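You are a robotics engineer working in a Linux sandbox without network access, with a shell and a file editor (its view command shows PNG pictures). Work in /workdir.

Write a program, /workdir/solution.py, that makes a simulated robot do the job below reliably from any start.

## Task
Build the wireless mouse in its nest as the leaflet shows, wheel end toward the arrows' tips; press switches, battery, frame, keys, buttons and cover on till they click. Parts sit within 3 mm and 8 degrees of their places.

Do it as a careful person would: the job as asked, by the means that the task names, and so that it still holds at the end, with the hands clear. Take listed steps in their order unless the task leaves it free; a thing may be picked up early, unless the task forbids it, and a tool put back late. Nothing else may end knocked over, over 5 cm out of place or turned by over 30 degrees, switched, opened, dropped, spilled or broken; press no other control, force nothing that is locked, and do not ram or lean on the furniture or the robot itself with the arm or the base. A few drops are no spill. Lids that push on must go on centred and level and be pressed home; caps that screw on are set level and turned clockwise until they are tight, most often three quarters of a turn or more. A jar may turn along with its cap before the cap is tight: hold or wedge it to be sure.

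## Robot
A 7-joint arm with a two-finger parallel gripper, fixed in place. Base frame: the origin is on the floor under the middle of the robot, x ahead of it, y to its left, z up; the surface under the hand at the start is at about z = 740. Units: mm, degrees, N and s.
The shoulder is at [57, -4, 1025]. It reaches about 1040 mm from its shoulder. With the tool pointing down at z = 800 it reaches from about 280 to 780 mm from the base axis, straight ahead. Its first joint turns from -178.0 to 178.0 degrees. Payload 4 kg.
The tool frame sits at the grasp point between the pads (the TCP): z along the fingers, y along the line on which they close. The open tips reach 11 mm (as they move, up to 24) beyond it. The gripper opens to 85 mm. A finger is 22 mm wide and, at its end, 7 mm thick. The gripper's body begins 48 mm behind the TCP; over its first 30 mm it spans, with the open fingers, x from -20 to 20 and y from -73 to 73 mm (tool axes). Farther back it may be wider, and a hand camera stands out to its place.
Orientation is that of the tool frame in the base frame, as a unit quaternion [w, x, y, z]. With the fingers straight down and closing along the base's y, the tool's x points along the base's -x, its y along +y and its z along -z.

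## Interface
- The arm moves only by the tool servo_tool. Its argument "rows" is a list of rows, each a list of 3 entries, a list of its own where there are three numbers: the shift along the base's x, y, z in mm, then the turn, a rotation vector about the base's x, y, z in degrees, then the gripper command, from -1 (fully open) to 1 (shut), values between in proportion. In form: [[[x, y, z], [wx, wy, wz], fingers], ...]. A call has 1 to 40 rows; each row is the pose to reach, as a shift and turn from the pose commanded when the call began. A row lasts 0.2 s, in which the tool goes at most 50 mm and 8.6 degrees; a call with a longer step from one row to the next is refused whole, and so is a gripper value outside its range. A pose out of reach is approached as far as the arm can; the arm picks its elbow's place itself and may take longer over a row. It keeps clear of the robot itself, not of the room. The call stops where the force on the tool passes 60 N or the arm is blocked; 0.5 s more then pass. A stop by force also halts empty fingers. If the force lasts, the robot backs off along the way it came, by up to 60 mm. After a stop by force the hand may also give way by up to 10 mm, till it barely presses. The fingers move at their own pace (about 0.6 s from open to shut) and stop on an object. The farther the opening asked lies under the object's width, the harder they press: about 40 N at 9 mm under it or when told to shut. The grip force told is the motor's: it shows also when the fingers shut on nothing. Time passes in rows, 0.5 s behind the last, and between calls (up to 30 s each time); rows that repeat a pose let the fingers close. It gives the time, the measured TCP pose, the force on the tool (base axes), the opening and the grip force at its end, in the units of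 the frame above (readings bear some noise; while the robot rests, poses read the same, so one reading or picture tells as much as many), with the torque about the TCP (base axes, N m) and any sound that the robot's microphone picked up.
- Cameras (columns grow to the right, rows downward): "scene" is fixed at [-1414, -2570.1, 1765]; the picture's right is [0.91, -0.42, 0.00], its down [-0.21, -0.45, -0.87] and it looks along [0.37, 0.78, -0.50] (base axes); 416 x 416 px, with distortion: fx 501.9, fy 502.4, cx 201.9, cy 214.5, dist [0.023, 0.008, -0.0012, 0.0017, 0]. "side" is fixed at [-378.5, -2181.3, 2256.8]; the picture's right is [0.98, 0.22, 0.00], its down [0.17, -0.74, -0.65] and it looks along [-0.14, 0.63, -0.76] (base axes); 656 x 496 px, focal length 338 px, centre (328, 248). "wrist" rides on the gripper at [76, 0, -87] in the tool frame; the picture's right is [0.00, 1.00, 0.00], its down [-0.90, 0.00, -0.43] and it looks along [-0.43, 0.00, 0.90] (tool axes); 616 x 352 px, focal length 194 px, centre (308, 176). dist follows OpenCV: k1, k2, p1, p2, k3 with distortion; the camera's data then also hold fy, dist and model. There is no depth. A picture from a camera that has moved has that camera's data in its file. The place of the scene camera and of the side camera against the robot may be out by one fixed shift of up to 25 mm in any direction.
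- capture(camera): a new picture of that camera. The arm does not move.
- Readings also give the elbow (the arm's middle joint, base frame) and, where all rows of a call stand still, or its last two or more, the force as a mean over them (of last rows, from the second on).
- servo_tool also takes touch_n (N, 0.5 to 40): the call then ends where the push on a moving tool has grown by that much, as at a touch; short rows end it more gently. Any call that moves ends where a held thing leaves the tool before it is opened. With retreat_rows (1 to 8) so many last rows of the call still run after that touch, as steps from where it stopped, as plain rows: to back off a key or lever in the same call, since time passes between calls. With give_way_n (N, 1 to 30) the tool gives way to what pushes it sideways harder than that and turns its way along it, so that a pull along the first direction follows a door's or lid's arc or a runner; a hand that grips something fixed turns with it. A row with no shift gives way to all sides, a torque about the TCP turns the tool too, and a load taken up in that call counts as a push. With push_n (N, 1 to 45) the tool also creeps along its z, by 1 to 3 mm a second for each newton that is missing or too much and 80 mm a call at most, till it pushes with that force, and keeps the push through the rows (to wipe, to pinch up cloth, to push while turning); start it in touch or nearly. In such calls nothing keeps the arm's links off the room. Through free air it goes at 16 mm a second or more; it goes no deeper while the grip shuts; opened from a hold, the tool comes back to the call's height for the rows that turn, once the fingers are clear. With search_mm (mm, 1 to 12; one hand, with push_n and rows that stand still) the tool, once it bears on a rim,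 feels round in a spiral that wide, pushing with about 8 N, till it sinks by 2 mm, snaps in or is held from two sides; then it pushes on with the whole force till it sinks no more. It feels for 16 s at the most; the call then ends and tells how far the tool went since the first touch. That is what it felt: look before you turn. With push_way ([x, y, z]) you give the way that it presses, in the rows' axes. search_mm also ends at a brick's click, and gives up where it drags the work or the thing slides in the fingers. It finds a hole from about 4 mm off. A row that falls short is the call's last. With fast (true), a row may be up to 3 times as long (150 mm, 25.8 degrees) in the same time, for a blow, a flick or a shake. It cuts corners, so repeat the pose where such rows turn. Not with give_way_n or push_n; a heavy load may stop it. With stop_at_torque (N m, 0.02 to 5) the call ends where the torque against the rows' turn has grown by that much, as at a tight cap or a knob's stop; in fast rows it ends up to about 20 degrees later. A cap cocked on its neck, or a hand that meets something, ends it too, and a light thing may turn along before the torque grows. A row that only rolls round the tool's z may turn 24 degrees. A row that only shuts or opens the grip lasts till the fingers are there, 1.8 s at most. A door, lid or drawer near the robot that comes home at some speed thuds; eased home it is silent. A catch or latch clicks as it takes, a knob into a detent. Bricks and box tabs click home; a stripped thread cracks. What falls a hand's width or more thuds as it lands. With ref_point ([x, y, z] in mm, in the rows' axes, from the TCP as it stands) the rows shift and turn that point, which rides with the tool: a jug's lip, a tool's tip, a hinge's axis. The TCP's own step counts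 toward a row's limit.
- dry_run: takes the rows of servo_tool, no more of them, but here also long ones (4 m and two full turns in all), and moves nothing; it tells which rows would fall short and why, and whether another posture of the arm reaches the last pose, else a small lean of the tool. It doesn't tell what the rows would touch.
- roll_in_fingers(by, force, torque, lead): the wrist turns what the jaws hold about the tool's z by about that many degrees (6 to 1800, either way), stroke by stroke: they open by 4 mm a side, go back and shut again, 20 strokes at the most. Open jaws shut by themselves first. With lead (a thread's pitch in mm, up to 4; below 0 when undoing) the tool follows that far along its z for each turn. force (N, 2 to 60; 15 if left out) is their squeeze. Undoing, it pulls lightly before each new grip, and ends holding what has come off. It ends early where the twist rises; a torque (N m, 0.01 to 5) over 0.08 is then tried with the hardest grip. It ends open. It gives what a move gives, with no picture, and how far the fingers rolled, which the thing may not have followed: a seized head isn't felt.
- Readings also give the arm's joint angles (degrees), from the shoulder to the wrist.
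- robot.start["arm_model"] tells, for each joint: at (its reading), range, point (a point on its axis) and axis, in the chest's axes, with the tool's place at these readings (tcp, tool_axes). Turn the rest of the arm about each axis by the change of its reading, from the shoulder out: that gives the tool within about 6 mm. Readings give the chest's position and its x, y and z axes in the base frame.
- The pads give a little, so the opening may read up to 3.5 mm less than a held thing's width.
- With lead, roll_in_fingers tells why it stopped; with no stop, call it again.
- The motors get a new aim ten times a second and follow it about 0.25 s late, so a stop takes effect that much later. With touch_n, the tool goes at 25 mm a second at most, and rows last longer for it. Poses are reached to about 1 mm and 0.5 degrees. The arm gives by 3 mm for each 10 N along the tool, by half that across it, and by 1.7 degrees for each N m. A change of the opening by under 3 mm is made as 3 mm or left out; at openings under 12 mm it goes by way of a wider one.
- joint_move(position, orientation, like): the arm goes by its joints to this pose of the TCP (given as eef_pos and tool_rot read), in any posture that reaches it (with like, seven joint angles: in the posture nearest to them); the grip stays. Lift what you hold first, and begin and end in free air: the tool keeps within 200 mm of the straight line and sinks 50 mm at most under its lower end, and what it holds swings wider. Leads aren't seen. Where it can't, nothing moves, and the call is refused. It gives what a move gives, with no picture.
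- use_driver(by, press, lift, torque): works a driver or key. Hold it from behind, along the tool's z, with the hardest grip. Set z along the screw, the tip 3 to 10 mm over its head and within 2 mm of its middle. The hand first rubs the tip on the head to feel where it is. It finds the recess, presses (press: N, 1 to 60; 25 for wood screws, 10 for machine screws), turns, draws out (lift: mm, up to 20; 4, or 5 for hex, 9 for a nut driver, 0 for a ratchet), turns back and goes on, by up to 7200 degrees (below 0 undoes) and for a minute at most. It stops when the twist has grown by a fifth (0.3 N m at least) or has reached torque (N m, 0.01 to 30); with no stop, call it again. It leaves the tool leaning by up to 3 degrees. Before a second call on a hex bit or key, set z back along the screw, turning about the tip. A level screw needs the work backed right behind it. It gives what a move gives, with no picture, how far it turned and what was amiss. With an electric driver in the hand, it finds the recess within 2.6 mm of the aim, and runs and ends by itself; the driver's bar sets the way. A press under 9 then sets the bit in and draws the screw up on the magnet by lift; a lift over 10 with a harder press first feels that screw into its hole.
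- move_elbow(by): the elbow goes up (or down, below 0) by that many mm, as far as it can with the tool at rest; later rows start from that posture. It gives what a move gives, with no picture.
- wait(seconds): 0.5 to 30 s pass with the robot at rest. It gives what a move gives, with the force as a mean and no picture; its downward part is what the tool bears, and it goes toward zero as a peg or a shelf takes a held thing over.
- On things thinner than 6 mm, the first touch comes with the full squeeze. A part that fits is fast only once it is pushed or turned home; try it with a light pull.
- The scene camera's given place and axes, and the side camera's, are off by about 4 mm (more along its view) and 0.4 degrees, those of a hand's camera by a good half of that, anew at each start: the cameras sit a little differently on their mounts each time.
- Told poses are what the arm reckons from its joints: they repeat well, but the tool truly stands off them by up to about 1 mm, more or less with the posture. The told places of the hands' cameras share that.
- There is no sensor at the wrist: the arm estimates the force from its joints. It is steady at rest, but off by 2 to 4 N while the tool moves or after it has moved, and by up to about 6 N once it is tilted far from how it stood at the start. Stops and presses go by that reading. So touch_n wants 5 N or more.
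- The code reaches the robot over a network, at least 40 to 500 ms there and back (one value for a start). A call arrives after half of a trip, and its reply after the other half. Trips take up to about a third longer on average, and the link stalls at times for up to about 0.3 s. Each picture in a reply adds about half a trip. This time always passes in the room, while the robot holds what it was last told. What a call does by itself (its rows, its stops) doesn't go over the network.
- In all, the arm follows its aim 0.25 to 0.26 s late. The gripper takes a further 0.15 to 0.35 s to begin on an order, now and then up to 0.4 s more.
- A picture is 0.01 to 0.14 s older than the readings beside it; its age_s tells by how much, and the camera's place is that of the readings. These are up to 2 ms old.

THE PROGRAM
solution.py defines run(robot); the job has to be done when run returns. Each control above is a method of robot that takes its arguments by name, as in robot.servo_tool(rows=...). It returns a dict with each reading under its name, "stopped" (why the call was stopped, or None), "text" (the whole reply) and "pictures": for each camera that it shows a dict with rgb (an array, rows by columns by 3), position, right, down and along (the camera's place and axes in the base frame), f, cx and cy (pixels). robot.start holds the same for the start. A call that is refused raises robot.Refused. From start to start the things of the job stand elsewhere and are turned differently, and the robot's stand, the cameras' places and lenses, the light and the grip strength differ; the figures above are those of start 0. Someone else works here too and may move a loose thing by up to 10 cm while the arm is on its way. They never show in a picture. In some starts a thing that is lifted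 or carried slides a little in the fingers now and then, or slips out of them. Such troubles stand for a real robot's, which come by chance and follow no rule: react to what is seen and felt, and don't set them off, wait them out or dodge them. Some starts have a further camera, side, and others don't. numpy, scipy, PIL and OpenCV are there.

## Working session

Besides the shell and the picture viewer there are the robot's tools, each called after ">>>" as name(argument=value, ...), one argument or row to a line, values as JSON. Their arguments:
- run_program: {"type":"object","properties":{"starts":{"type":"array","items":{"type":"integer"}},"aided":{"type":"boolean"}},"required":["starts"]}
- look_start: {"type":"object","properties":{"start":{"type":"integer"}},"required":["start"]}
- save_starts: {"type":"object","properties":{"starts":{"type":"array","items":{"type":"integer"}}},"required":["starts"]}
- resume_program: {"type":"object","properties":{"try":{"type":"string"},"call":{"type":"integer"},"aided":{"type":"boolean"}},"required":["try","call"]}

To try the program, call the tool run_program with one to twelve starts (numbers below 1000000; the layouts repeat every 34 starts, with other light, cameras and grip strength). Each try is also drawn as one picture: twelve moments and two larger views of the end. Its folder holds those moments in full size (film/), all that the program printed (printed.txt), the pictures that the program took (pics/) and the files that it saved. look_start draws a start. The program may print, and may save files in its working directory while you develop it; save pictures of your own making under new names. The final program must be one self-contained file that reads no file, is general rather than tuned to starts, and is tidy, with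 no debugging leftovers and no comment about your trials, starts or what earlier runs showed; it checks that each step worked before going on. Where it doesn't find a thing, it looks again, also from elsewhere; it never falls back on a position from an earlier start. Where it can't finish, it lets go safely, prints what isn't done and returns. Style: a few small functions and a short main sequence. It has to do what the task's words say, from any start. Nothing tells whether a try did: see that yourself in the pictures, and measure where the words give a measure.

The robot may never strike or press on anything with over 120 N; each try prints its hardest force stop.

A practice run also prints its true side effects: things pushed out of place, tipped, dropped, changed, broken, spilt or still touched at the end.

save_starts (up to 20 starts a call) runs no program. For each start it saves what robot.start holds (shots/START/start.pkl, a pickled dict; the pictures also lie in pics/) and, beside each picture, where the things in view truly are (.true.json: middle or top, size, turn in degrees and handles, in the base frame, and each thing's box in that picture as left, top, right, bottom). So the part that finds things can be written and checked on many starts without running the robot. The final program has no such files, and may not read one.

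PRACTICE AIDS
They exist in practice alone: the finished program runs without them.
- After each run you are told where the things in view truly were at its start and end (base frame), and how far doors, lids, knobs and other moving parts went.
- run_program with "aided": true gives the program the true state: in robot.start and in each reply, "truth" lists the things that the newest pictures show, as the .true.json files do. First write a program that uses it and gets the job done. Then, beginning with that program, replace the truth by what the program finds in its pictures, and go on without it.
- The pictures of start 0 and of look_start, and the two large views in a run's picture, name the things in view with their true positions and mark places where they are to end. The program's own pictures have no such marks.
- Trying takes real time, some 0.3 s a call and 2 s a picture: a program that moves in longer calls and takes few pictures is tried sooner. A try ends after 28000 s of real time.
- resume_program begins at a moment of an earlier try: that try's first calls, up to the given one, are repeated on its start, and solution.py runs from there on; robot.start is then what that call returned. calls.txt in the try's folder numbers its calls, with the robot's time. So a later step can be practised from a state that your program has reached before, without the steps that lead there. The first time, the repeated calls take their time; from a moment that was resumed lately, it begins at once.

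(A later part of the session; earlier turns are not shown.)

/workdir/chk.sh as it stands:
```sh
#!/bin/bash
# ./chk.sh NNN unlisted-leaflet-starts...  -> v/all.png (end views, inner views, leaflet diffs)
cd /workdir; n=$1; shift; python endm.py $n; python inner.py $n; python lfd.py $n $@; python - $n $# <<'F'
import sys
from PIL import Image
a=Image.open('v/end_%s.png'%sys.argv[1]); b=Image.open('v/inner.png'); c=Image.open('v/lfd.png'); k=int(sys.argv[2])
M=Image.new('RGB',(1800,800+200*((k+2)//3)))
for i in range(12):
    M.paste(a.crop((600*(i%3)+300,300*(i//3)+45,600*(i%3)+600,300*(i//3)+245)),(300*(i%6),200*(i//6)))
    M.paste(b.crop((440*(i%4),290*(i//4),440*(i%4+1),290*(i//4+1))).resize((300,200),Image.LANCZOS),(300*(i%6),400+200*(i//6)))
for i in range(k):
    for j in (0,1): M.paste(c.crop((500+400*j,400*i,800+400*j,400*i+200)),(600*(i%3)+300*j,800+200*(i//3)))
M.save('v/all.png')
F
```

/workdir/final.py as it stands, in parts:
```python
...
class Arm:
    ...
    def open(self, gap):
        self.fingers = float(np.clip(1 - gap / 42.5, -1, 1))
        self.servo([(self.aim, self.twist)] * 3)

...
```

>>> run_program(
  starts=[258,259,260,261,262,264,265,266,267,268,269,270],
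  aided=false,
)

```text
start 258: the program ran to its end; ended at 1202 s after 633 calls; force stops 0; side effects: none; picture: runs/067_start258/film.png
truly, at the start (base frame, mm): mouse bottom middle [375.0, -191.0, 749.0], turned 126.0 degrees; mouse board middle [550.0, 117.0, 757.0], turned -90.0 degrees; scroll wheel middle [690.0, 110.0, 758.0], turned -2.0 degrees; brass weight middle [453.0, -352.0, 747.0], turned 116.0 degrees; brass weight middle [561.0, -243.0, 747.0], turned 169.0 degrees; micro switch middle [426.0, 92.0, 743.0], turned -175.0 degrees; micro switch middle [463.0, -62.0, 743.0], turned -171.0 degrees; battery pack middle [380.0, -285.0, 746.0], turned 174.0 degrees; mouse frame middle [665.0, -233.0, 748.0], turned -82.0 degrees; left mouse button middle [675.0, -339.0, 748.0], turned -109.0 degrees; right mouse button middle [488.0, -289.0, 748.0], turned 5.0 degrees; palm cover middle [397.0, -22.0, 748.0], turned -166.0 degrees; board rest middle [542.0, 117.0, 746.0], turned -90.0 degrees; wheel stand middle [691.0, 110.0, 750.0], turned -92.0 degrees
truly, at the end (base frame, mm): mouse bottom middle [585.0, -120.0, 759.0], turned -90.0 degrees; scroll wheel middle [619.0, -120.0, 766.0], turned 0.0 degrees; brass weight middle [548.0, -121.0, 759.0], turned 90.0 degrees; brass weight middle [548.0, -135.0, 759.0], turned -159.0 degrees; brass weight middle [548.0, -106.0, 759.0], turned 115.0 degrees; battery pack middle [563.0, -121.0, 759.0], turned -90.0 degrees; mouse frame middle [585.0, -120.0, 766.0], turned -90.0 degrees; speed key middle [598.0, -120.0, 778.0], turned 89.0 degrees; speed key middle [587.0, -120.0, 778.0], turned 90.0 degrees; left mouse button middle [609.0, -103.0, 778.0], turned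 -91.0 degrees; right mouse button middle [609.0, -137.0, 778.0], turned -90.0 degrees; palm cover middle [554.0, -120.0, 779.0], turned -90.0 degrees; board rest middle [542.0, 117.0, 746.0], turned -90.0 degrees; wheel stand middle [690.0, 110.0, 750.0], turned -92.0 degrees; mouse leaflet middle [880.0, -134.0, 873.0], turned -93.0 degrees
The mouse is built.

start 259: the program ran to its end; ended at 1485 s after 742 calls; force stops 0; side effects: none; picture: runs/067_start259/film.png
truly, at the start (base frame, mm): mouse bottom middle [389.0, -98.0, 749.0], turned 179.0 degrees; sensor lens middle [507.0, 160.0, 746.0], turned -27.0 degrees; mouse board middle [595.0, 54.0, 757.0], turned -121.0 degrees; scroll wheel middle [619.0, 152.0, 758.0], turned -22.0 degrees; brass weight middle [454.0, -428.0, 747.0], turned -50.0 degrees; brass weight middle [616.0, -445.0, 747.0], turned 87.0 degrees; brass weight middle [668.0, -345.0, 747.0], turned 179.0 degrees; battery pack middle [606.0, -383.0, 746.0], turned -172.0 degrees; mouse frame middle [504.0, -333.0, 748.0], turned 174.0 degrees; speed key middle [438.0, -224.0, 743.0], turned -172.0 degrees; left mouse button middle [726.0, -342.0, 748.0], turned -125.0 degrees; right mouse button middle [584.0, -272.0, 748.0], turned 145.0 degrees; palm cover middle [376.0, -284.0, 748.0], turned 64.0 degrees; board rest middle [588.0, 58.0, 746.0], turned -121.0 degrees; wheel stand middle [619.0, 152.0, 750.0], turned -112.0 degrees; mouse leaflet middle [832.0, -61.0, 873.0], turned -87.0 degrees
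truly, at the end (base frame, mm): mouse bottom middle [585.0, -120.0, 759.0], turned -90.0 degrees; scroll wheel middle [619.0, -120.0, 766.0], turned 1.0 degrees; brass weight middle [548.0, -134.0, 759.0], turned -106.0 degrees; brass weight middle [548.0, -120.0, 759.0], turned 31.0 degrees; battery pack middle [563.0, -121.0, 759.0], turned -90.0 degrees; mouse frame middle [585.0, -120.0, 766.0], turned -90.0 degrees; speed key middle [598.0, -120.0, 778.0], turned -90.0 degrees; speed key middle [587.0, -120.0, 778.0], turned -90.0 degrees; left mouse button middle [609.0, -103.0, 778.0], turned -91.0 degrees; right mouse button middle [609.0, -137.0, 778.0], turned -89.0 degrees; palm cover middle [554.0, -120.0, 779.0], turned -91.0 degrees; board rest middle [588.0, 58.0, 746.0], turned -121.0 degrees; wheel stand middle [619.0, 152.0, 750.0], turned -112.0 degrees; mouse leaflet middle [832.0, -61.0, 873.0], turned -87.0 degrees
The mouse is built.

start 260: the program ran to its end; ended at 1445 s after 769 calls; force stops 0; side effects: none; picture: runs/067_start260/film.png
truly, at the start (base frame, mm): mouse bottom middle [235.0, 353.0, 749.0], turned 85.0 degrees; sensor lens middle [515.0, 267.0, 746.0], turned 67.0 degrees; brass weight middle [374.0, 267.0, 747.0], turned 79.0 degrees; brass weight middle [665.0, 150.0, 747.0], turned -19.0 degrees; battery pack middle [670.0, 429.0, 746.0], turned -83.0 degrees; mouse frame middle [600.0, 394.0, 748.0], turned 52.0 degrees; speed key middle [519.0, 357.0, 743.0], turned 135.0 degrees; speed key middle [742.0, 361.0, 743.0], turned 166.0 degrees; left mouse button middle [591.0, 148.0, 748.0], turned 52.0 degrees; right mouse button middle [489.0, 114.0, 748.0], turned 25.0 degrees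; palm cover middle [425.0, 228.0, 748.0], turned 127.0 degrees; trackball board middle [763.0, 148.0, 757.0], turned -45.0 degrees; board rest middle [763.0, 148.0, 746.0], turned -45.0 degrees; encoder roller middle [826.0, 62.0, 753.0], turned -135.0 degrees; encoder roller middle [855.0, 91.0, 753.0], turned -135.0 degrees; roller holder middle [855.0, 92.0, 748.0], turned -45.0 degrees
truly, at the end (base frame, mm): mouse bottom middle [463.0, 435.0, 759.0], turned -45.0 degrees; mouse board middle [474.0, 446.0, 763.0], turned -45.0 degrees; brass weight middle [427.0, 418.0, 759.0], turned -14.0 degrees; brass weight middle [437.0, 409.0, 759.0], turned -128.0 degrees; brass weight middle [447.0, 399.0, 759.0], turned -81.0 degrees; battery pack middle [448.0, 420.0, 759.0], turned -45.0 degrees; mouse frame middle [463.0, 435.0, 766.0], turned -45.0 degrees; speed key middle [464.0, 436.0, 778.0], turned -44.0 degrees; left mouse button middle [468.0, 464.0, 778.0], turned -46.0 degrees; right mouse button middle [492.0, 440.0, 778.0], turned -45.0 degrees; palm cover middle [441.0, 413.0, 779.0], turned -45.0 degrees; board rest middle [340.0, 528.0, 746.0], turned -21.0 degrees
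The mouse is built.

start 261: the program ran to its end; ended at 1378 s after 702 calls; force stops 0; side effects: none; picture: runs/067_start261/film.png
truly, at the start (base frame, mm): mouse bottom middle [339.0, 741.0, 749.0], turned -86.0 degrees; mouse board middle [296.0, 573.0, 757.0], turned -45.0 degrees; scroll wheel middle [235.0, 475.0, 758.0], turned 52.0 degrees; brass weight middle [357.0, 167.0, 747.0], turned -103.0 degrees; battery pack middle [566.0, 257.0, 746.0], turned -108.0 degrees; mouse frame middle [532.0, 331.0, 748.0], turned -43.0 degrees; speed key middle [484.0, 253.0, 743.0], turned 132.0 degrees; left mouse button middle [575.0, 433.0, 748.0], turned 43.0 degrees; right mouse button middle [651.0, 173.0, 748.0], turned -134.0 degrees; palm cover middle [697.0, 331.0, 748.0], turned -120.0 degrees; wheel stand middle [235.0, 475.0, 750.0], turned -38.0 degrees; board rest middle [290.0, 567.0, 746.0], turned -45.0 degrees
truly, at the end (base frame, mm): mouse bottom middle [463.0, 435.0, 759.0], turned -46.0 degrees; mouse board middle [474.0, 446.0, 763.0], turned -45.0 degrees; brass weight middle [446.0, 399.0, 759.0], turned -126.0 degrees; brass weight middle [427.0, 419.0, 759.0], turned 149.0 degrees; brass weight middle [437.0, 409.0, 759.0], turned -164.0 degrees; battery pack middle [447.0, 420.0, 759.0], turned -46.0 degrees; mouse frame middle [463.0, 435.0, 766.0], turned -45.0 degrees; speed key middle [464.0, 436.0, 778.0], turned -46.0 degrees; left mouse button middle [468.0, 464.0, 778.0], turned -46.0 degrees; right mouse button middle [492.0, 440.0, 778.0], turned -45.0 degrees; palm cover middle [441.0, 413.0, 779.0], turned -45.0 degrees; wheel stand middle [235.0, 475.0, 750.0], turned -38.0 degrees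; board rest middle [290.0, 567.0, 746.0], turned -45.0 degrees; mouse leaflet middle [651.0, 610.0, 873.0], turned -41.0 degrees
The mouse is built.

start 262: the program ran to its end; ended at 1549 s after 707 calls; force stops 0; side effects: none; picture: runs/067_start262/film.png
truly, at the start (base frame, mm): mouse bottom middle [404.0, 322.0, 749.0], turned -154.0 degrees; sensor lens middle [292.0, 399.0, 746.0], turned -151.0 degrees; mouse board middle [362.0, 508.0, 757.0], turned -71.0 degrees; scroll wheel middle [276.0, 676.0, 758.0], turned 82.0 degrees; brass weight middle [372.0, 237.0, 747.0], turned -64.0 degrees; micro switch middle [228.0, 475.0, 743.0], turned 77.0 degrees; micro switch middle [220.0, 635.0, 743.0], turned -8.0 degrees; battery pack middle [613.0, -11.0, 746.0], turned 114.0 degrees; mouse frame middle [641.0, 177.0, 748.0], turned -139.0 degrees; left mouse button middle [655.0, 284.0, 748.0], turned -8.0 degrees; right mouse button middle [453.0, 207.0, 748.0], turned 84.0 degrees; palm cover middle [528.0, 268.0, 748.0], turned 119.0 degrees; board rest middle [354.0, 505.0, 746.0], turned -71.0 degrees; wheel stand middle [276.0, 676.0, 750.0], turned -8.0 degrees
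truly, at the end (base frame, mm): mouse bottom middle [498.0, 400.0, 759.0], turned -45.0 degrees; mouse board middle [509.0, 411.0, 763.0], turned -45.0 degrees; brass weight middle [482.0, 363.0, 759.0], turned -157.0 degrees; brass weight middle [473.0, 373.0, 759.0], turned -14.0 degrees; brass weight middle [462.0, 383.0, 759.0], turned 162.0 degrees; battery pack middle [483.0, 384.0, 759.0], turned 135.0 degrees; mouse frame middle [498.0, 400.0, 766.0], turned -45.0 degrees; speed key middle [500.0, 401.0, 778.0], turned 136.0 degrees; left mouse button middle [503.0, 428.0, 778.0], turned -46.0 degrees; right mouse button middle [527.0, 405.0, 778.0], turned -44.0 degrees; palm cover middle [476.0, 378.0, 779.0], turned -45.0 degrees; board rest middle [354.0, 505.0, 746.0], turned -71.0 degrees
The mouse is built.

start 264: the program ran to its end; ended at 1410 s after 759 calls; force stops 0; side effects: none; picture: runs/067_start264/film.png
truly, at the start (base frame, mm): mouse bottom middle [208.0, 505.0, 749.0], turned 84.0 degrees; mouse board middle [309.0, 653.0, 757.0], turned -18.0 degrees; scroll wheel middle [259.0, 737.0, 758.0], turned 72.0 degrees; battery pack middle [607.0, 393.0, 746.0], turned 1.0 degrees; mouse frame middle [517.0, 410.0, 748.0], turned -45.0 degrees; left mouse button middle [596.0, 236.0, 748.0], turned -82.0 degrees; right mouse button middle [353.0, 325.0, 748.0], turned 33.0 degrees; palm cover middle [315.0, 425.0, 748.0], turned -128.0 degrees; board rest middle [306.0, 645.0, 746.0], turned -18.0 degrees
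truly, at the end (base frame, mm): mouse bottom middle [463.0, 505.0, 759.0], turned -45.0 degrees; mouse frame middle [463.0, 505.0, 766.0], turned -45.0 degrees; palm cover middle [441.0, 484.0, 779.0], turned -45.0 degrees; board rest middle [306.0, 645.0, 746.0], turned -18.0 degrees
The mouse is built.

start 265: the program ran to its end; ended at 1339 s after 694 calls; force stops 0; side effects: none; picture: runs/067_start265/film.png
truly, at the start (base frame, mm): mouse bottom middle [729.0, -318.0, 749.0], turned -87.0 degrees; sensor lens middle [398.0, -317.0, 746.0], turned -46.0 degrees; mouse board middle [442.0, -175.0, 757.0], turned -162.0 degrees; brass weight middle [132.0, -484.0, 747.0], turned -69.0 degrees; brass weight middle [345.0, -659.0, 747.0], turned -135.0 degrees; battery pack middle [375.0, -533.0, 746.0], turned -67.0 degrees; mouse frame middle [219.0, -437.0, 748.0], turned 0.0 degrees; speed key middle [165.0, -540.0, 743.0], turned 75.0 degrees; left mouse button middle [-9.0, -617.0, 748.0], turned 97.0 degrees; right mouse button middle [255.0, -695.0, 748.0], turned -107.0 degrees; palm cover middle [213.0, -594.0, 748.0], turned -77.0 degrees; trackball board middle [113.0, -728.0, 757.0], turned -135.0 degrees; board rest middle [113.0, -728.0, 746.0], turned -135.0 degrees; red ball middle [187.0, -802.0, 765.0], turned -135.0 degrees; ball stand middle [187.0, -802.0, 744.0], turned -135.0 degrees
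truly, at the end (base frame, mm): mouse bottom middle [399.0, -428.0, 759.0], turned -135.0 degrees; scroll wheel middle [423.0, -451.0, 766.0], turned -45.0 degrees; brass weight middle [363.0, -412.0, 759.0], turned -116.0 degrees; brass weight middle [373.0, -402.0, 759.0], turned 39.0 degrees; brass weight middle [383.0, -392.0, 759.0], turned -41.0 degrees; battery pack middle [384.0, -413.0, 759.0], turned -135.0 degrees; mouse frame middle [399.0, -428.0, 766.0], turned -135.0 degrees; speed key middle [401.0, -429.0, 778.0], turned 45.0 degrees; speed key middle [409.0, -437.0, 778.0], turned 45.0 degrees; left mouse button middle [428.0, -432.0, 778.0], turned -135.0 degrees; right mouse button middle [404.0, -457.0, 778.0], turned -135.0 degrees; palm cover middle [377.0, -406.0, 779.0], turned -135.0 degrees; board rest middle [439.0, -167.0, 746.0], turned -162.0 degrees; wheel stand middle [540.0, -106.0, 750.0], turned -104.0 degrees; mouse leaflet middle [596.0, -656.0, 873.0], turned -127.0 degrees
The mouse is built.

start 266: the program ran to its end; ended at 1431 s after 673 calls; force stops 0; side effects: none; picture: runs/067_start266/film.png
truly, at the start (base frame, mm): mouse bottom middle [169.0, 411.0, 749.0], turned 109.0 degrees; mouse board middle [307.0, 585.0, 757.0], turned -51.0 degrees; brass weight middle [294.0, 431.0, 747.0], turned -65.0 degrees; brass weight middle [371.0, 481.0, 747.0], turned 152.0 degrees; brass weight middle [575.0, 407.0, 747.0], turned 73.0 degrees; micro switch middle [404.0, 558.0, 743.0], turned -34.0 degrees; micro switch middle [411.0, 515.0, 743.0], turned 121.0 degrees; micro switch middle [256.0, 531.0, 743.0], turned 105.0 degrees; battery pack middle [536.0, 320.0, 746.0], turned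 21.0 degrees; mouse frame middle [433.0, 248.0, 748.0], turned -177.0 degrees; speed key middle [599.0, 271.0, 743.0], turned 76.0 degrees; left mouse button middle [610.0, 45.0, 748.0], turned -171.0 degrees; right mouse button middle [470.0, 108.0, 748.0], turned 93.0 degrees; palm cover middle [673.0, 217.0, 748.0], turned 99.0 degrees; trackball board middle [763.0, 148.0, 757.0], turned -45.0 degrees
truly, at the end (base frame, mm): mouse bottom middle [463.0, 435.0, 759.0], turned -45.0 degrees; mouse board middle [474.0, 446.0, 763.0], turned -45.0 degrees; brass weight middle [447.0, 399.0, 759.0], turned 143.0 degrees; brass weight middle [427.0, 419.0, 759.0], turned 60.0 degrees; brass weight middle [437.0, 409.0, 759.0], turned -83.0 degrees; battery pack middle [448.0, 420.0, 759.0], turned -45.0 degrees; mouse frame middle [463.0, 435.0, 766.0], turned -45.0 degrees; speed key middle [464.0, 436.0, 778.0], turned -44.0 degrees; left mouse button middle [468.0, 464.0, 778.0], turned -45.0 degrees; right mouse button middle [492.0, 440.0, 778.0], turned -44.0 degrees; palm cover middle [441.0, 413.0, 779.0], turned -45.0 degrees; board rest middle [301.0, 580.0, 746.0], turned -51.0 degrees; mouse leaflet middle [644.0, 581.0, 873.0], turned -49.0 degrees
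The mouse is built.

start 267: the program ran to its end; ended at 1443 s after 643 calls; force stops 0; side effects: none; picture: runs/067_start267/film.png
truly, at the start (base frame, mm): mouse bottom middle [215.0, 402.0, 749.0], turned -33.0 degrees; sensor lens middle [424.0, 375.0, 746.0], turned -109.0 degrees; mouse board middle [477.0, 535.0, 757.0], turned -52.0 degrees; scroll wheel middle [274.0, 514.0, 758.0], turned 66.0 degrees; micro switch middle [371.0, 539.0, 743.0], turned -156.0 degrees; micro switch middle [401.0, 584.0, 743.0], turned 58.0 degrees; battery pack middle [725.0, 109.0, 746.0], turned 12.0 degrees; mouse frame middle [420.0, 233.0, 748.0], turned 97.0 degrees; speed key middle [389.0, 413.0, 743.0], turned 7.0 degrees; left mouse button middle [644.0, 316.0, 748.0], turned 34.0 degrees; right mouse button middle [840.0, 211.0, 748.0], turned 163.0 degrees; palm cover middle [612.0, 93.0, 748.0], turned 73.0 degrees
truly, at the end (base frame, mm): mouse bottom middle [534.0, 364.0, 759.0], turned -45.0 degrees; mouse board middle [545.0, 375.0, 763.0], turned -45.0 degrees; brass weight middle [498.0, 348.0, 759.0], turned 66.0 degrees; brass weight middle [508.0, 338.0, 759.0], turned 47.0 degrees; brass weight middle [518.0, 328.0, 759.0], turned 107.0 degrees; battery pack middle [519.0, 349.0, 759.0], turned 135.0 degrees; mouse frame middle [534.0, 364.0, 766.0], turned -45.0 degrees; left mouse button middle [539.0, 393.0, 778.0], turned -45.0 degrees; right mouse button middle [563.0, 369.0, 778.0], turned -45.0 degrees; palm cover middle [512.0, 342.0, 779.0], turned -45.0 degrees; wheel stand middle [274.0, 514.0, 750.0], turned -24.0 degrees; board rest middle [471.0, 531.0, 746.0], turned -52.0 degrees; mouse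 leaflet middle [620.0, 623.0, 873.0], turned -43.0 degrees
The mouse is built.

start 268: the program ran to its end; ended at 1246 s after 669 calls; force stops 0; side effects: none; picture: runs/067_start268/film.png
truly, at the start (base frame, mm): mouse bottom middle [323.0, 549.0, 749.0], turned -150.0 degrees; sensor lens middle [458.0, 566.0, 746.0], turned -121.0 degrees; mouse board middle [353.0, 667.0, 757.0], turned -52.0 degrees; brass weight middle [536.0, 406.0, 747.0], turned 138.0 degrees; brass weight middle [309.0, 292.0, 747.0], turned 108.0 degrees; battery pack middle [531.0, 345.0, 746.0], turned 75.0 degrees; mouse frame middle [326.0, 351.0, 748.0], turned -134.0 degrees; speed key middle [454.0, 45.0, 743.0], turned 146.0 degrees; speed key middle [566.0, 122.0, 743.0], turned -96.0 degrees; left mouse button middle [460.0, 188.0, 748.0], turned -1.0 degrees; right mouse button middle [640.0, 207.0, 748.0], turned 69.0 degrees; palm cover middle [653.0, 336.0, 748.0], turned 35.0 degrees; mouse leaflet middle [687.0, 603.0, 873.0], turned -50.0 degrees; trackball board middle [763.0, 148.0, 757.0], turned -45.0 degrees
truly, at the end (base frame, mm): mouse bottom middle [463.0, 435.0, 759.0], turned -45.0 degrees; mouse board middle [474.0, 446.0, 763.0], turned -45.0 degrees; brass weight middle [427.0, 418.0, 759.0], turned 62.0 degrees; brass weight middle [437.0, 409.0, 759.0], turned 23.0 degrees; brass weight middle [447.0, 399.0, 759.0], turned -19.0 degrees; battery pack middle [448.0, 420.0, 759.0], turned 135.0 degrees; mouse frame middle [463.0, 435.0, 766.0], turned -45.0 degrees; speed key middle [464.0, 436.0, 778.0], turned -45.0 degrees; left mouse button middle [468.0, 464.0, 778.0], turned -45.0 degrees; right mouse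 button middle [492.0, 440.0, 778.0], turned -43.0 degrees; palm cover middle [441.0, 413.0, 779.0], turned -45.0 degrees; board rest middle [347.0, 662.0, 746.0], turned -52.0 degrees; wheel stand middle [199.0, 666.0, 750.0], turned -79.0 degrees
The mouse is built.

start 269: the program ran to its end; ended at 1346 s after 704 calls; force stops 0; side effects: none; picture: runs/067_start269/film.png
truly, at the start (base frame, mm): mouse bottom middle [260.0, 368.0, 749.0], turned -9.0 degrees; sensor lens middle [474.0, 674.0, 746.0], turned 84.0 degrees; mouse board middle [394.0, 535.0, 757.0], turned -56.0 degrees; scroll wheel middle [291.0, 595.0, 758.0], turned 11.0 degrees; micro switch middle [173.0, 468.0, 743.0], turned -177.0 degrees; micro switch middle [342.0, 629.0, 743.0], turned -128.0 degrees; micro switch middle [202.0, 487.0, 743.0], turned -146.0 degrees; battery pack middle [595.0, 287.0, 746.0], turned -138.0 degrees; mouse frame middle [539.0, 176.0, 748.0], turned 20.0 degrees; speed key middle [466.0, 570.0, 743.0], turned -64.0 degrees; left mouse button middle [887.0, 269.0, 748.0], turned -114.0 degrees; right mouse button middle [685.0, 32.0, 748.0], turned 35.0 degrees; palm cover middle [684.0, 201.0, 748.0], turned 161.0 degrees; board rest middle [387.0, 531.0, 746.0], turned -56.0 degrees; wheel stand middle [291.0, 595.0, 750.0], turned -79.0 degrees
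truly, at the end (base frame, mm): mouse bottom middle [534.0, 364.0, 759.0], turned -45.0 degrees; mouse board middle [545.0, 375.0, 763.0], turned -45.0 degrees; brass weight middle [498.0, 348.0, 759.0], turned 75.0 degrees; brass weight middle [508.0, 338.0, 759.0], turned 57.0 degrees; brass weight middle [518.0, 328.0, 759.0], turned 86.0 degrees; battery pack middle [519.0, 349.0, 759.0], turned -45.0 degrees; mouse frame middle [534.0, 364.0, 766.0], turned -45.0 degrees; speed key middle [535.0, 366.0, 778.0], turned 136.0 degrees; left mouse button middle [538.0, 393.0, 778.0], turned -45.0 degrees; right mouse button middle [562.0, 369.0, 778.0], turned -44.0 degrees; palm cover middle [512.0, 342.0, 779.0], turned -45.0 degrees; board rest middle [387.0, 531.0, 746.0], turned -56.0 degrees; wheel stand middle [291.0, 594.0, 750.0], turned -80.0 degrees
The mouse is built.

start 270: the program ran to its end; ended at 1523 s after 826 calls; force stops 0; side effects: none; picture: runs/067_start270/film.png
truly, at the start (base frame, mm): mouse bottom middle [374.0, -21.0, 749.0], turned -175.0 degrees; sensor lens middle [488.0, -22.0, 746.0], turned 86.0 degrees; mouse board middle [582.0, 92.0, 757.0], turned -67.0 degrees; scroll wheel middle [700.0, 83.0, 758.0], turned -23.0 degrees; brass weight middle [491.0, -222.0, 747.0], turned -36.0 degrees; brass weight middle [719.0, -399.0, 747.0], turned 74.0 degrees; brass weight middle [625.0, -362.0, 747.0], turned 108.0 degrees; micro switch middle [659.0, 280.0, 743.0], turned -42.0 degrees; micro switch middle [467.0, -73.0, 743.0], turned -107.0 degrees; micro switch middle [694.0, -62.0, 743.0], turned 153.0 degrees; battery pack middle [687.0, -276.0, 746.0], turned 137.0 degrees; mouse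 frame middle [581.0, -249.0, 748.0], turned -98.0 degrees; speed key middle [768.0, -426.0, 743.0], turned 25.0 degrees; speed key middle [698.0, -141.0, 743.0], turned 11.0 degrees; left mouse button middle [431.0, -282.0, 748.0], turned -52.0 degrees; right mouse button middle [569.0, -341.0, 748.0], turned -149.0 degrees
truly, at the end (base frame, mm): mouse bottom middle [585.0, -120.0, 759.0], turned -90.0 degrees; mouse board middle [600.0, -121.0, 763.0], turned -90.0 degrees; scroll wheel middle [619.0, -120.0, 766.0], turned 0.0 degrees; brass weight middle [548.0, -107.0, 759.0], turned -111.0 degrees; brass weight middle [548.0, -135.0, 759.0], turned 19.0 degrees; brass weight middle [548.0, -121.0, 759.0], turned 62.0 degrees; battery pack middle [563.0, -121.0, 759.0], turned 90.0 degrees; mouse frame middle [585.0, -120.0, 766.0], turned -90.0 degrees; speed key middle [598.0, -120.0, 778.0], turned -90.0 degrees; speed key middle [587.0, -120.0, 778.0], turned 90.0 degrees; left mouse button middle [608.0, -103.0, 778.0], turned -90.0 degrees; right mouse button middle [609.0, -137.0, 778.0], turned -89.0 degrees; palm cover middle [554.0, -121.0, 779.0], turned -90.0 degrees; board rest middle [574.0, 89.0, 746.0], turned -67.0 degrees; wheel stand middle [700.0, 83.0, 750.0], turned -113.0 degrees; mouse leaflet middle [858.0, -116.0, 873.0], turned -90.0 degrees
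The mouse is built.
```

```bash
cd /workdir; cat inner.py; cat lfd.py; cat endm.py; ./chk.sh 067 258 260 261 262 264 265 266 267 268 269 270; python ev.py 067
```

```text
import sys, glob, os, json, numpy as np
from PIL import Image, ImageDraw
ds = sorted(glob.glob('runs/%s_*' % sys.argv[1]))
W,H=440,290
M = Image.new('RGB', (W*4, H*3))
for i,d in enumerate(ds):
    ps = sorted(glob.glob(d+'/pics/*_wrist.png'), key=lambda p:int(os.path.basename(p).split('_')[0]))
    pos=lambda p:np.array(json.load(open(p[:-3]+'json'))['position'])
    P=np.array([pos(p) for p in ps]); cnt=(np.linalg.norm(P[:,None]-P[None],axis=2)<3).sum(1); k=max(j for j in range(1,len(P)) if cnt[j]>8 and cnt[j-1]>8 and 60<np.linalg.norm(P[j]-P[j-1])<90); last=P[k]; ov=[p for p in ps if np.linalg.norm(pos(p)-last)<3]
    def red(p):
        a=np.asarray(Image.open(p).convert('RGB')).astype(float)[80:190,250:440]
        return ((a[...,0]>2.2*a[...,1])&(a[...,0]>2.0*a[...,2])&(a[...,2]>0.75*a[...,1])&(a[...,0]>80)).sum()
    r=[red(p) for p in ov]; k=max(j for j,v in enumerate(r) if v>0.55*max(r))
    im=Image.open(ov[k]).convert('RGB').crop((225,60,445,205)).resize((W,H),Image.LANCZOS)
    ImageDraw.Draw(im).text((4,4), d.split('start')[1]+' ov %d/%d'%(k,len(ov)), fill='yellow'); M.paste(im,(W*(i%4),H*(i//4)))
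M.save('v/inner.png')
import sys, glob, json, numpy as np
from PIL import Image, ImageDraw
D=json.load(open('leaflets.json'))
ds = sorted(glob.glob('runs/%s_*' % sys.argv[1])); want=sys.argv[2:]
print('; '.join('%s: %s'%(d.split('start')[1],D[str(int(d.split('start')[1])%34)]) for d in ds))
ds=[d for d in ds if d.split('start')[1] in want]
if ds:
  M=Image.new('RGB',(1200,400*len(ds)))
  for i,d in enumerate(ds):
    fs=sorted(glob.glob(d+'/film/*.png')); fs=[f for f in fs if f.split('/')[-1][0].isdigit()]
    a,b=[Image.open(f).convert('RGB').crop((120,0,520,400)) for f in (fs[0],fs[-1])]
    df=Image.fromarray(np.clip(abs(np.asarray(a).astype(int)-np.asarray(b))*3,0,255).astype(np.uint8))
    ImageDraw.Draw(a).text((4,4),d.split('start')[1],fill='red')
    for j,im in enumerate((a,b,df)): M.paste(im,(400*j,400*i))
  M.save('v/lfd.png')
import sys, glob, os
from PIL import Image, ImageDraw
ds = sorted(glob.glob('runs/%s_*' % sys.argv[1]))
W,H=300,300
M = Image.new('RGB', (W*6, H*4))
for i,d in enumerate(ds):
    ps = sorted(glob.glob(d+'/pics/*_wrist.png'), key=lambda p:int(os.path.basename(p).split('_')[0]))[-2:]
    for j,p in enumerate(ps):
        im = Image.open(p).convert('RGB').crop((308-130, 0, 308+130, 260)).resize((W,H), Image.LANCZOS)
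        ImageDraw.Draw(im).text((4,4), d.split('start')[1], fill='yellow')
        M.paste(im, (W*((i%3)*2+j), H*(i//3)))
M.save('v/end_%s.png' % sys.argv[1])
258: [[880.0, -134.0], -93.0]; 259: [[832.0, -61.0], -87.0]; 260: [[697.0, 608.0], -44.0]; 261: [[651.0, 609.0], -42.0]; 262: [[733.0, 586.0], -39.0]; 264: [[692.0, 702.0], -58.0]; 265: [[596.0, -656.0], -127.0]; 266: [[644.0, 581.0], -49.0]; 267: [[620.0, 623.0], -43.0]; 268: [[687.0, 603.0], -50.0]; 269: [[744.0, 559.0], -41.0]; 270: [[858.0, -116.0], -90.0]
067_start258 O....O...HO...HO...O....HOO........HOO......HOO...HO...HO...HO...HO...HOO.....H!6OO........HO.......HOO....HOO...HOO...HOO
067_start259 O....O...HO...HO......HOO.......HOO.......HOO...HO...HO...HO...HO...HOO...H!6OO......O....HOO..........HO........HOO.......HOO...HOO...HOO
067_start260 O....O...O......O.......HO...HO..........HOO.......HOO......HOO...HO...HO...HO...HO......HOO...H!7OO........HOO......HOO...HOO...HOO...HOO
067_start261 O.......O...HO...HO........HOO.......HOO.......HOO...HO...HO...HO...HO...HOO...H!6OO........HOO........HO......HOO...HOO......HOO
067_start262 O.......O...HO...HO....O............HOO......HOO.........HOO...HO...HO...HO...HO...HOO...H!6OO.......HO...........HO...HOO...HOO...HOO
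067_start264 O....O......HO...................HO........HOO..........HOO......HOO......HO......HO....HO...HO...HOO...H!6OO.......HO...........HOO....HOO...HOO...HOO
067_start265 O.......O...HO...HO......HOO.......HOO.......HOO...HO...HO...HO...HO...HOO...H!6OO........HO......HO....HOO......HOO...O....HOO
067_start266 O....O......HO...HO........H....HOO........HOO.......HOO...HO...HO...HO...HO...HOO...H!6OO........HO......HO....HOO...HOO...HOO
067_start267 O....O...HO...HO......HOO........HOO.......HOO...H!5O...HO...HO...HO...HOO...H!6OO........HO.......HOO...HOO......HOO...HOO
067_start268 O....O...HO......HO........HOO.......HOO.......HOO...HO...HO...HO......HO...HOO...H!6OO......HOO.......HO...HOO...HOO...HOO
067_start269 O....O......HO...HO..O....HOO......HOO.......HOO...HO...HO...HO...HO...HOO...H!6OO.......HO..........HOO..O.......HOO...HOO...HOO
067_start270 O....O...HO....H!10O.......HOO.......HOO........HOO...HO...HO...HO......HO...HOO...H!6OO.......O............HO..........HOO....O.....HOO...HOO...O.....HOO
```

View /workdir/v/all.png

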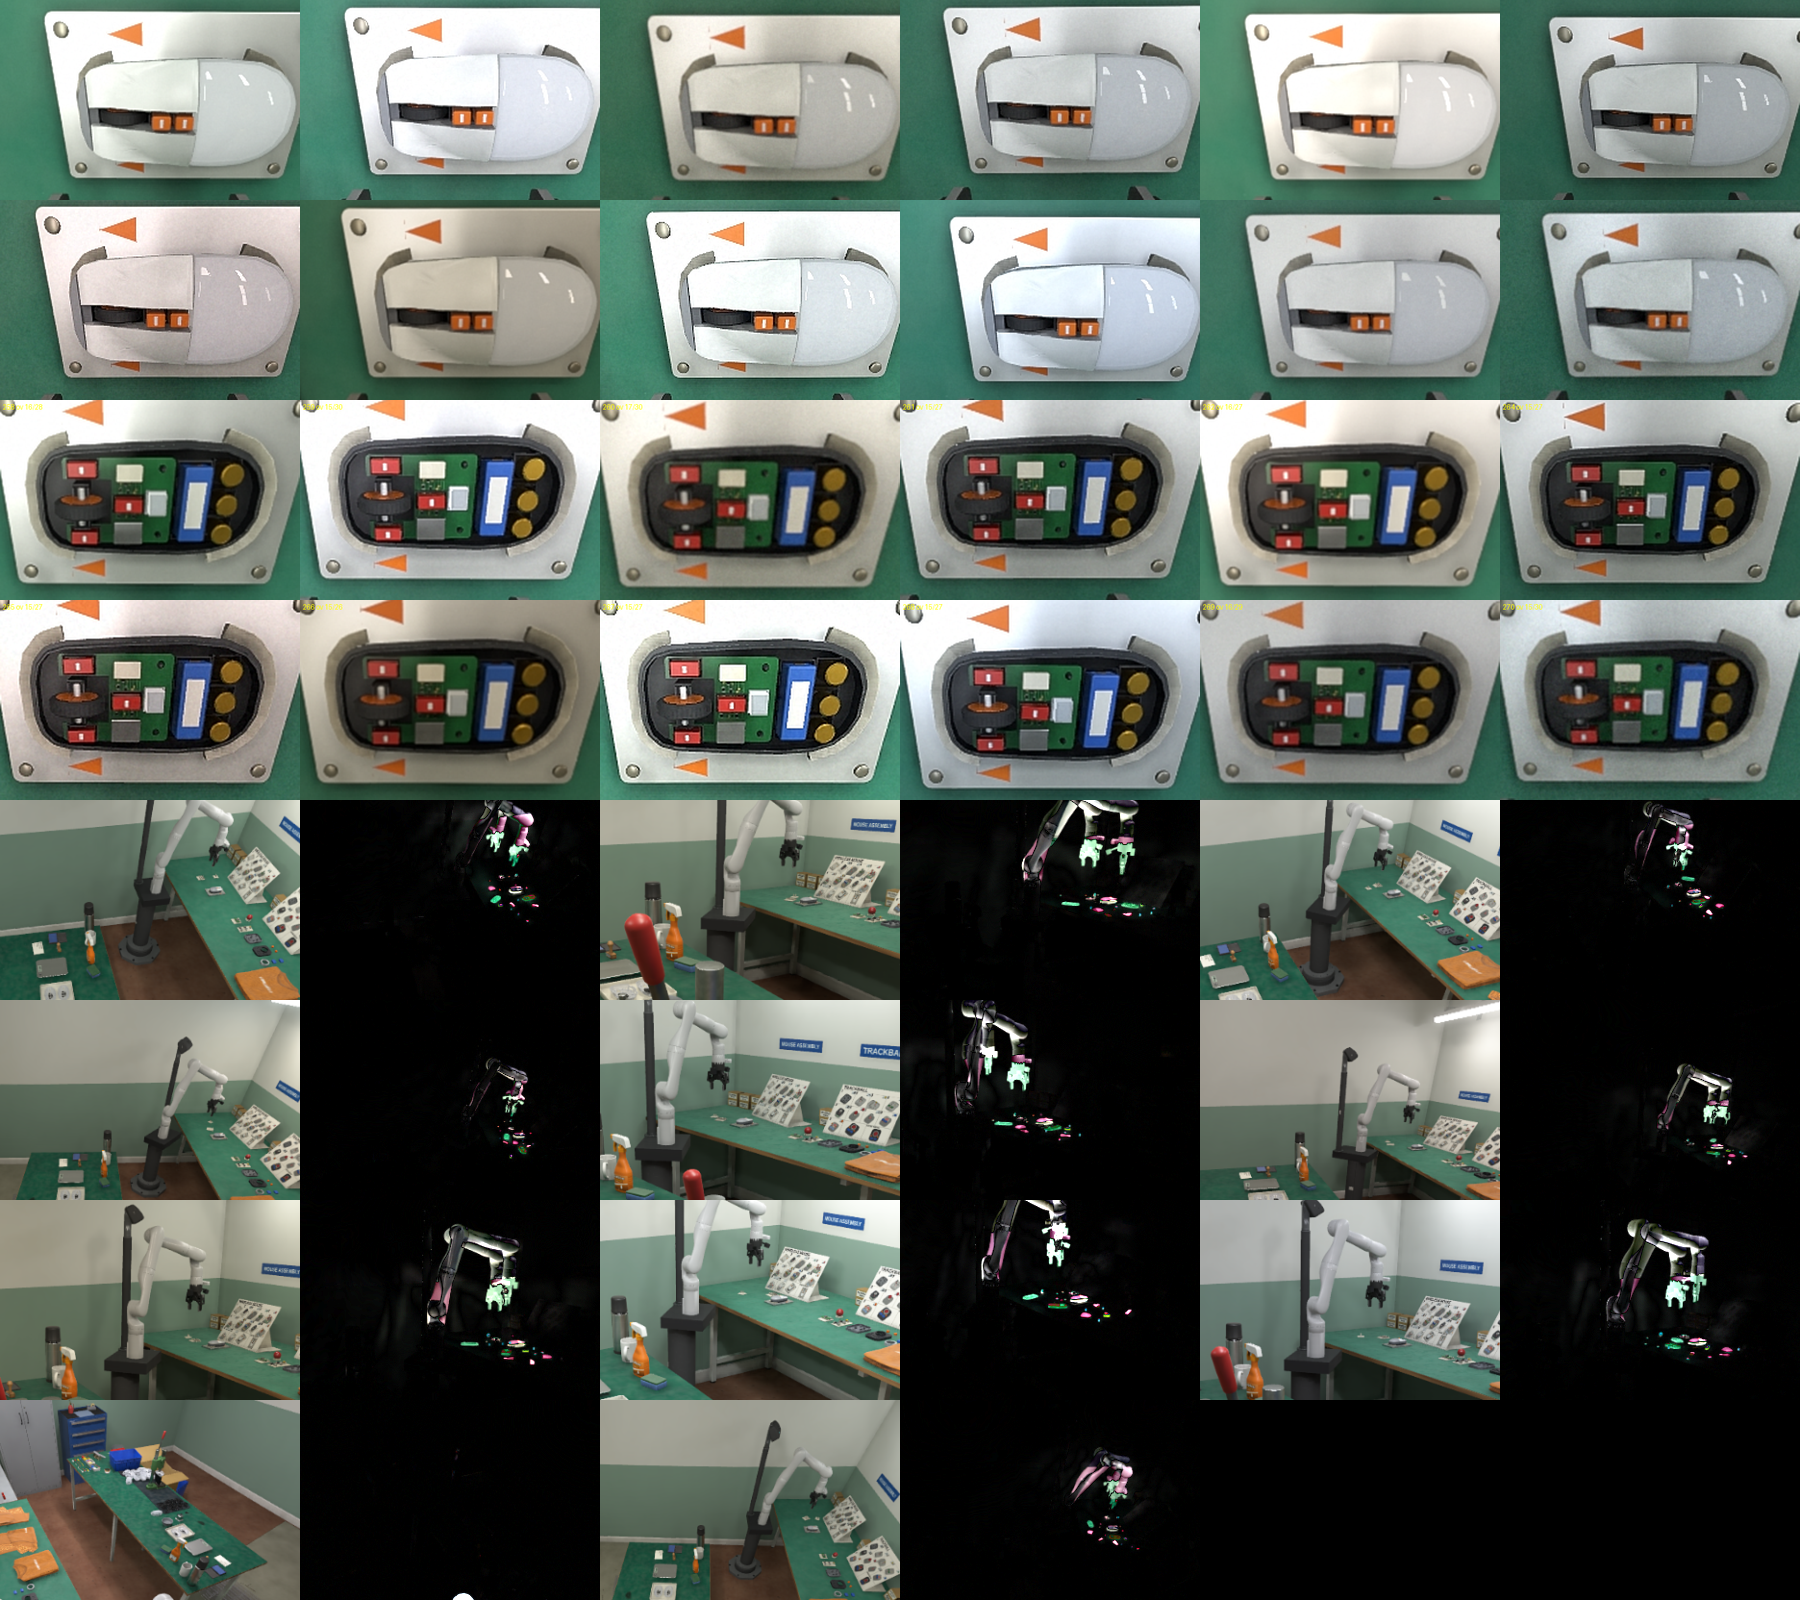

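View /workdir/v/inner.png

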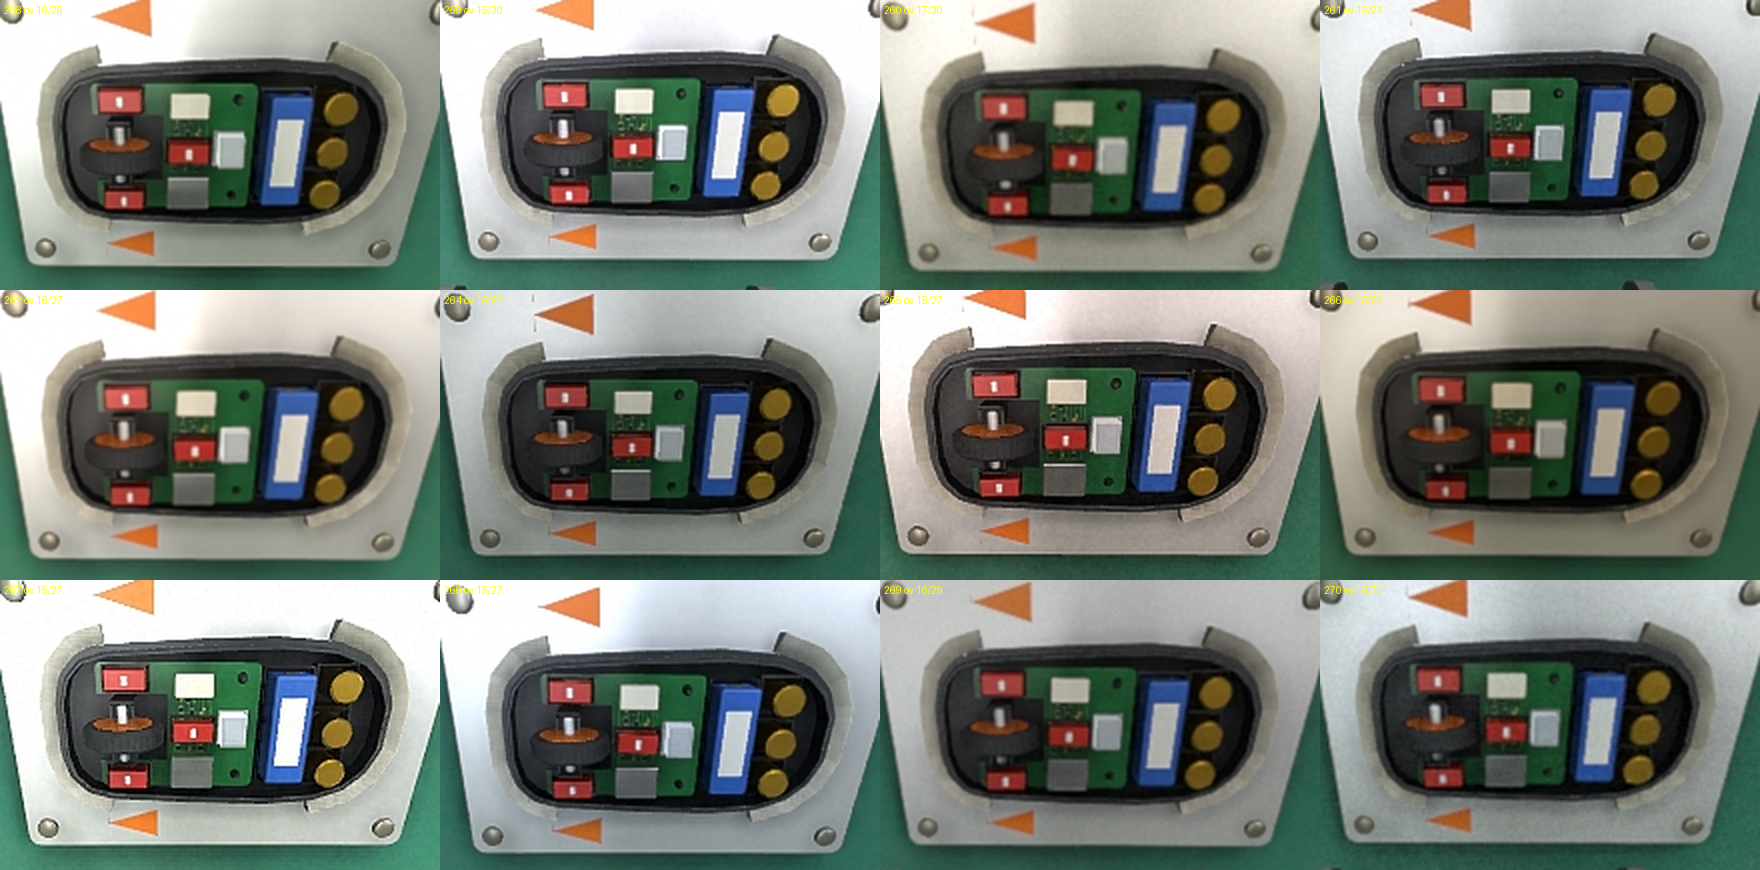

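```bash
cd /workdir && cat sq.py; python - <<'E'
import glob,os,json,numpy as np
for s in (264,270,269,267):
    d='runs/067_start%d'%s
    calls=[l.split() for l in open(d+'/calls.txt')]
    caps=[c for c in calls if c[-1]=='capture']
    print(s,' '.join('%d:%d'%(k,float(c[1])) for k,c in enumerate(caps) if k%3==0))
E
ls runs/067_start269 runs/067_start269/film; head -5 runs/067_start269/calls.txt
```

```text
import sys, glob, os, json
from PIL import Image, ImageDraw
d, t0, t1 = 'runs/'+sys.argv[1], float(sys.argv[2]), float(sys.argv[3])
caps = [l.split() for l in open(d+'/calls.txt') if 'capture' in l]
ps = sorted(glob.glob(d+'/pics/*_wrist.png'), key=lambda p:int(os.path.basename(p).split('_')[0]))[1:]
assert len(ps)==len(caps), (len(ps), len(caps))
sel = [(c,p) for c,p in zip(caps,ps) if t0<=float(c[1])<=t1]
W,H=462,264
M = Image.new('RGB', (W*4, H*((len(sel)+3)//4)))
for i,(c,p) in enumerate(sel):
    im = Image.open(p).convert('RGB').resize((W,H), Image.LANCZOS); j=json.load(open(p[:-3]+'json'))
    ImageDraw.Draw(im).text((4,H-14), '%s %ss %s'%(c[0],c[1],j['position']), fill='yellow')
    M.paste(im, (W*(i%4), H*(i//4)))
M.save('v/seq.png')
264 0:8 3:16 6:24 9:32 12:40 15:54 18:63 21:84 24:103 27:129 30:175 33:190 36:211 39:221 42:230 45:238 48:246 51:254 54:266 57:289 60:299 63:349 66:362 69:380 72:404 75:446 78:492 81:505 84:528 87:555 90:598 93:613 96:646 99:657 102:683 105:708 108:719 111:745 114:772 117:780 120:794 123:814 126:828 129:846 132:862 135:902 138:912 141:940 144:967 147:978 150:1027 153:1054 156:1063 159:1103 162:1157 165:1172 168:1194 171:1223 174:1240 177:1263 180:1288 183:1304 186:1337 189:1350 192:1379 195:1401
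270 0:11 3:19 6:26 9:33 12:41 15:53 18:68 21:80 24:102 27:125 30:141 33:164 36:181 39:227 42:239 45:287 48:301 51:332 54:342 57:383 60:398 63:429 66:438 69:490 72:503 75:521 78:545 81:561 84:585 87:599 90:618 93:631 96:653 99:679 102:693 105:719 108:735 111:774 114:783 117:813 120:838 123:870 126:883 129:922 132:931 135:967 138:1010 141:1023 144:1046 147:1058 150:1103 153:1148 156:1173 159:1198 162:1208 165:1227 168:1272 171:1289 174:1328 177:1340 180:1363 183:1385 186:1399 189:1441 192:1469 195:1494 198:1515
269 0:9 3:17 6:25 9:33 12:42 15:54 18:64 21:83 24:100 27:126 30:161 33:174 36:193 39:211 42:236 45:265 48:274 51:289 54:321 57:333 60:377 63:413 66:436 69:450 72:499 75:527 78:549 81:566 84:592 87:607 90:626 93:641 96:662 99:677 102:696 105:713 108:736 111:763 114:781 117:823 120:834 123:880 126:896 129:916 132:945 135:1002 138:1016 141:1039 144:1067 147:1097 150:1115 153:1167 156:1191 159:1214 162:1230 165:1252 168:1277 171:1299 174:1335
267 0:13 3:23 6:33 9:43 12:54 15:68 18:80 21:104 24:124 27:152 30:170 33:193 36:214 39:243 42:296 45:313 48:334 51:363 54:379 57:434 60:462 63:489 66:510 69:566 72:598 75:625 78:643 81:670 84:687 87:709 90:726 93:748 96:765 99:787 102:807 105:833 108:864 111:891 114:945 117:957 120:1014 123:1031 126:1056 129:1073 132:1129 135:1158 138:1189 141:1208 144:1230 147:1258 150:1293 153:1318 156:1357 159:1374 162:1406 165:1433
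runs/067_start269:
calls.txt
film
film.png
pics
printed.txt
solution.py

runs/067_start269/film:
00_0s.png
01_45s.png
02_90s.png
03_146s.png
04_211s.png
05_333s.png
06_462s.png
07_669s.png
08_790s.png
09_981s.png
10_1146s.png
11_1346s.png
1 7.1 s joint_move
2 9.3 s servo_tool
3 9.4 s capture
4 12.0 s servo_tool
5 12.1 s capture
```

View /workdir/runs/067_start269/film.png

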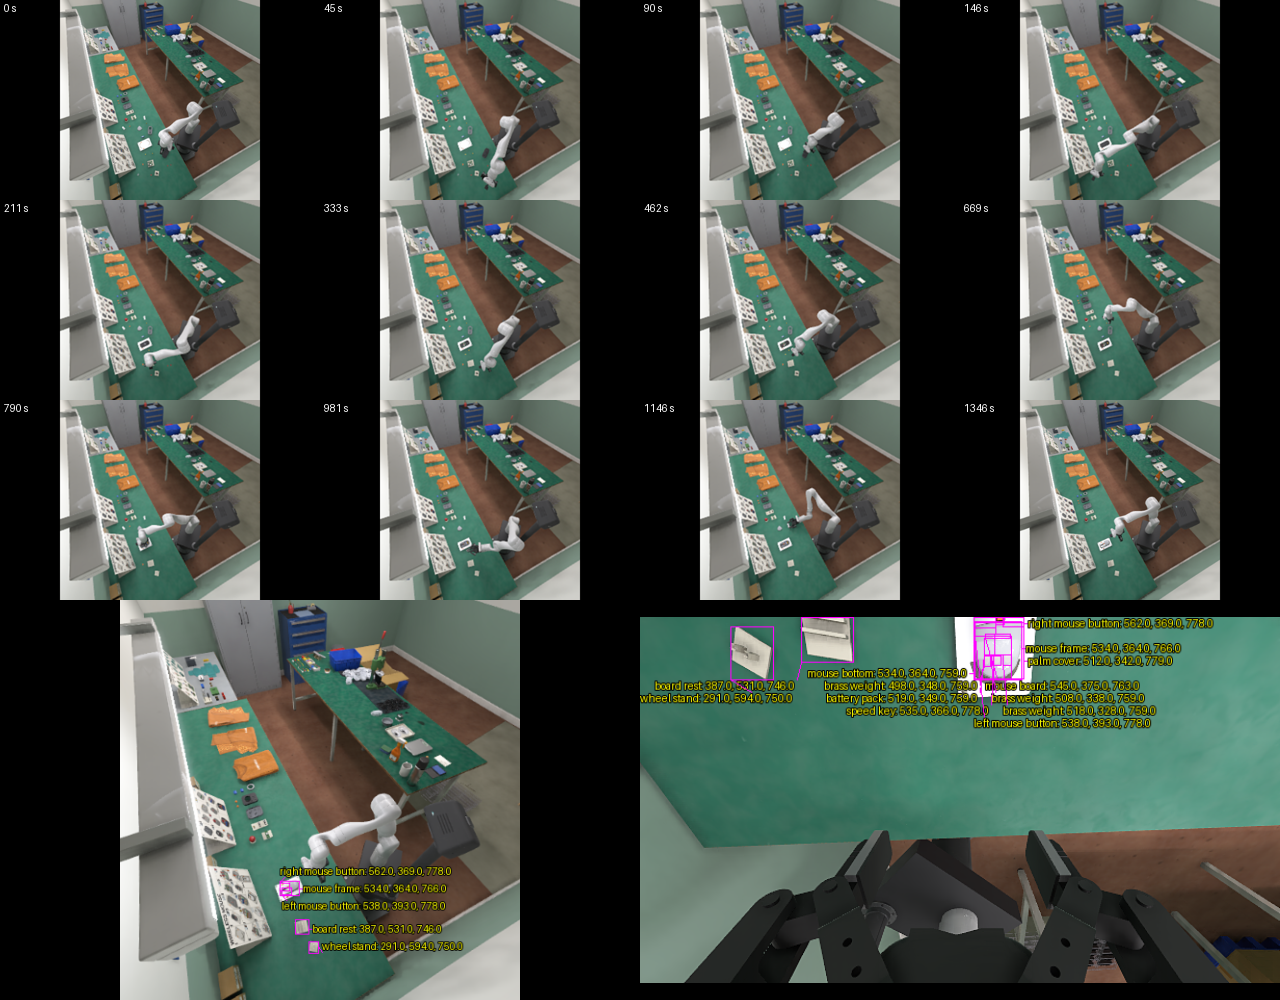

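```bash
cd /workdir && python sq.py 067_start264 200 305 && cp v/seq.png v/seq264.png && python sq.py 067_start270 168 245
```

```text
(no output)
```

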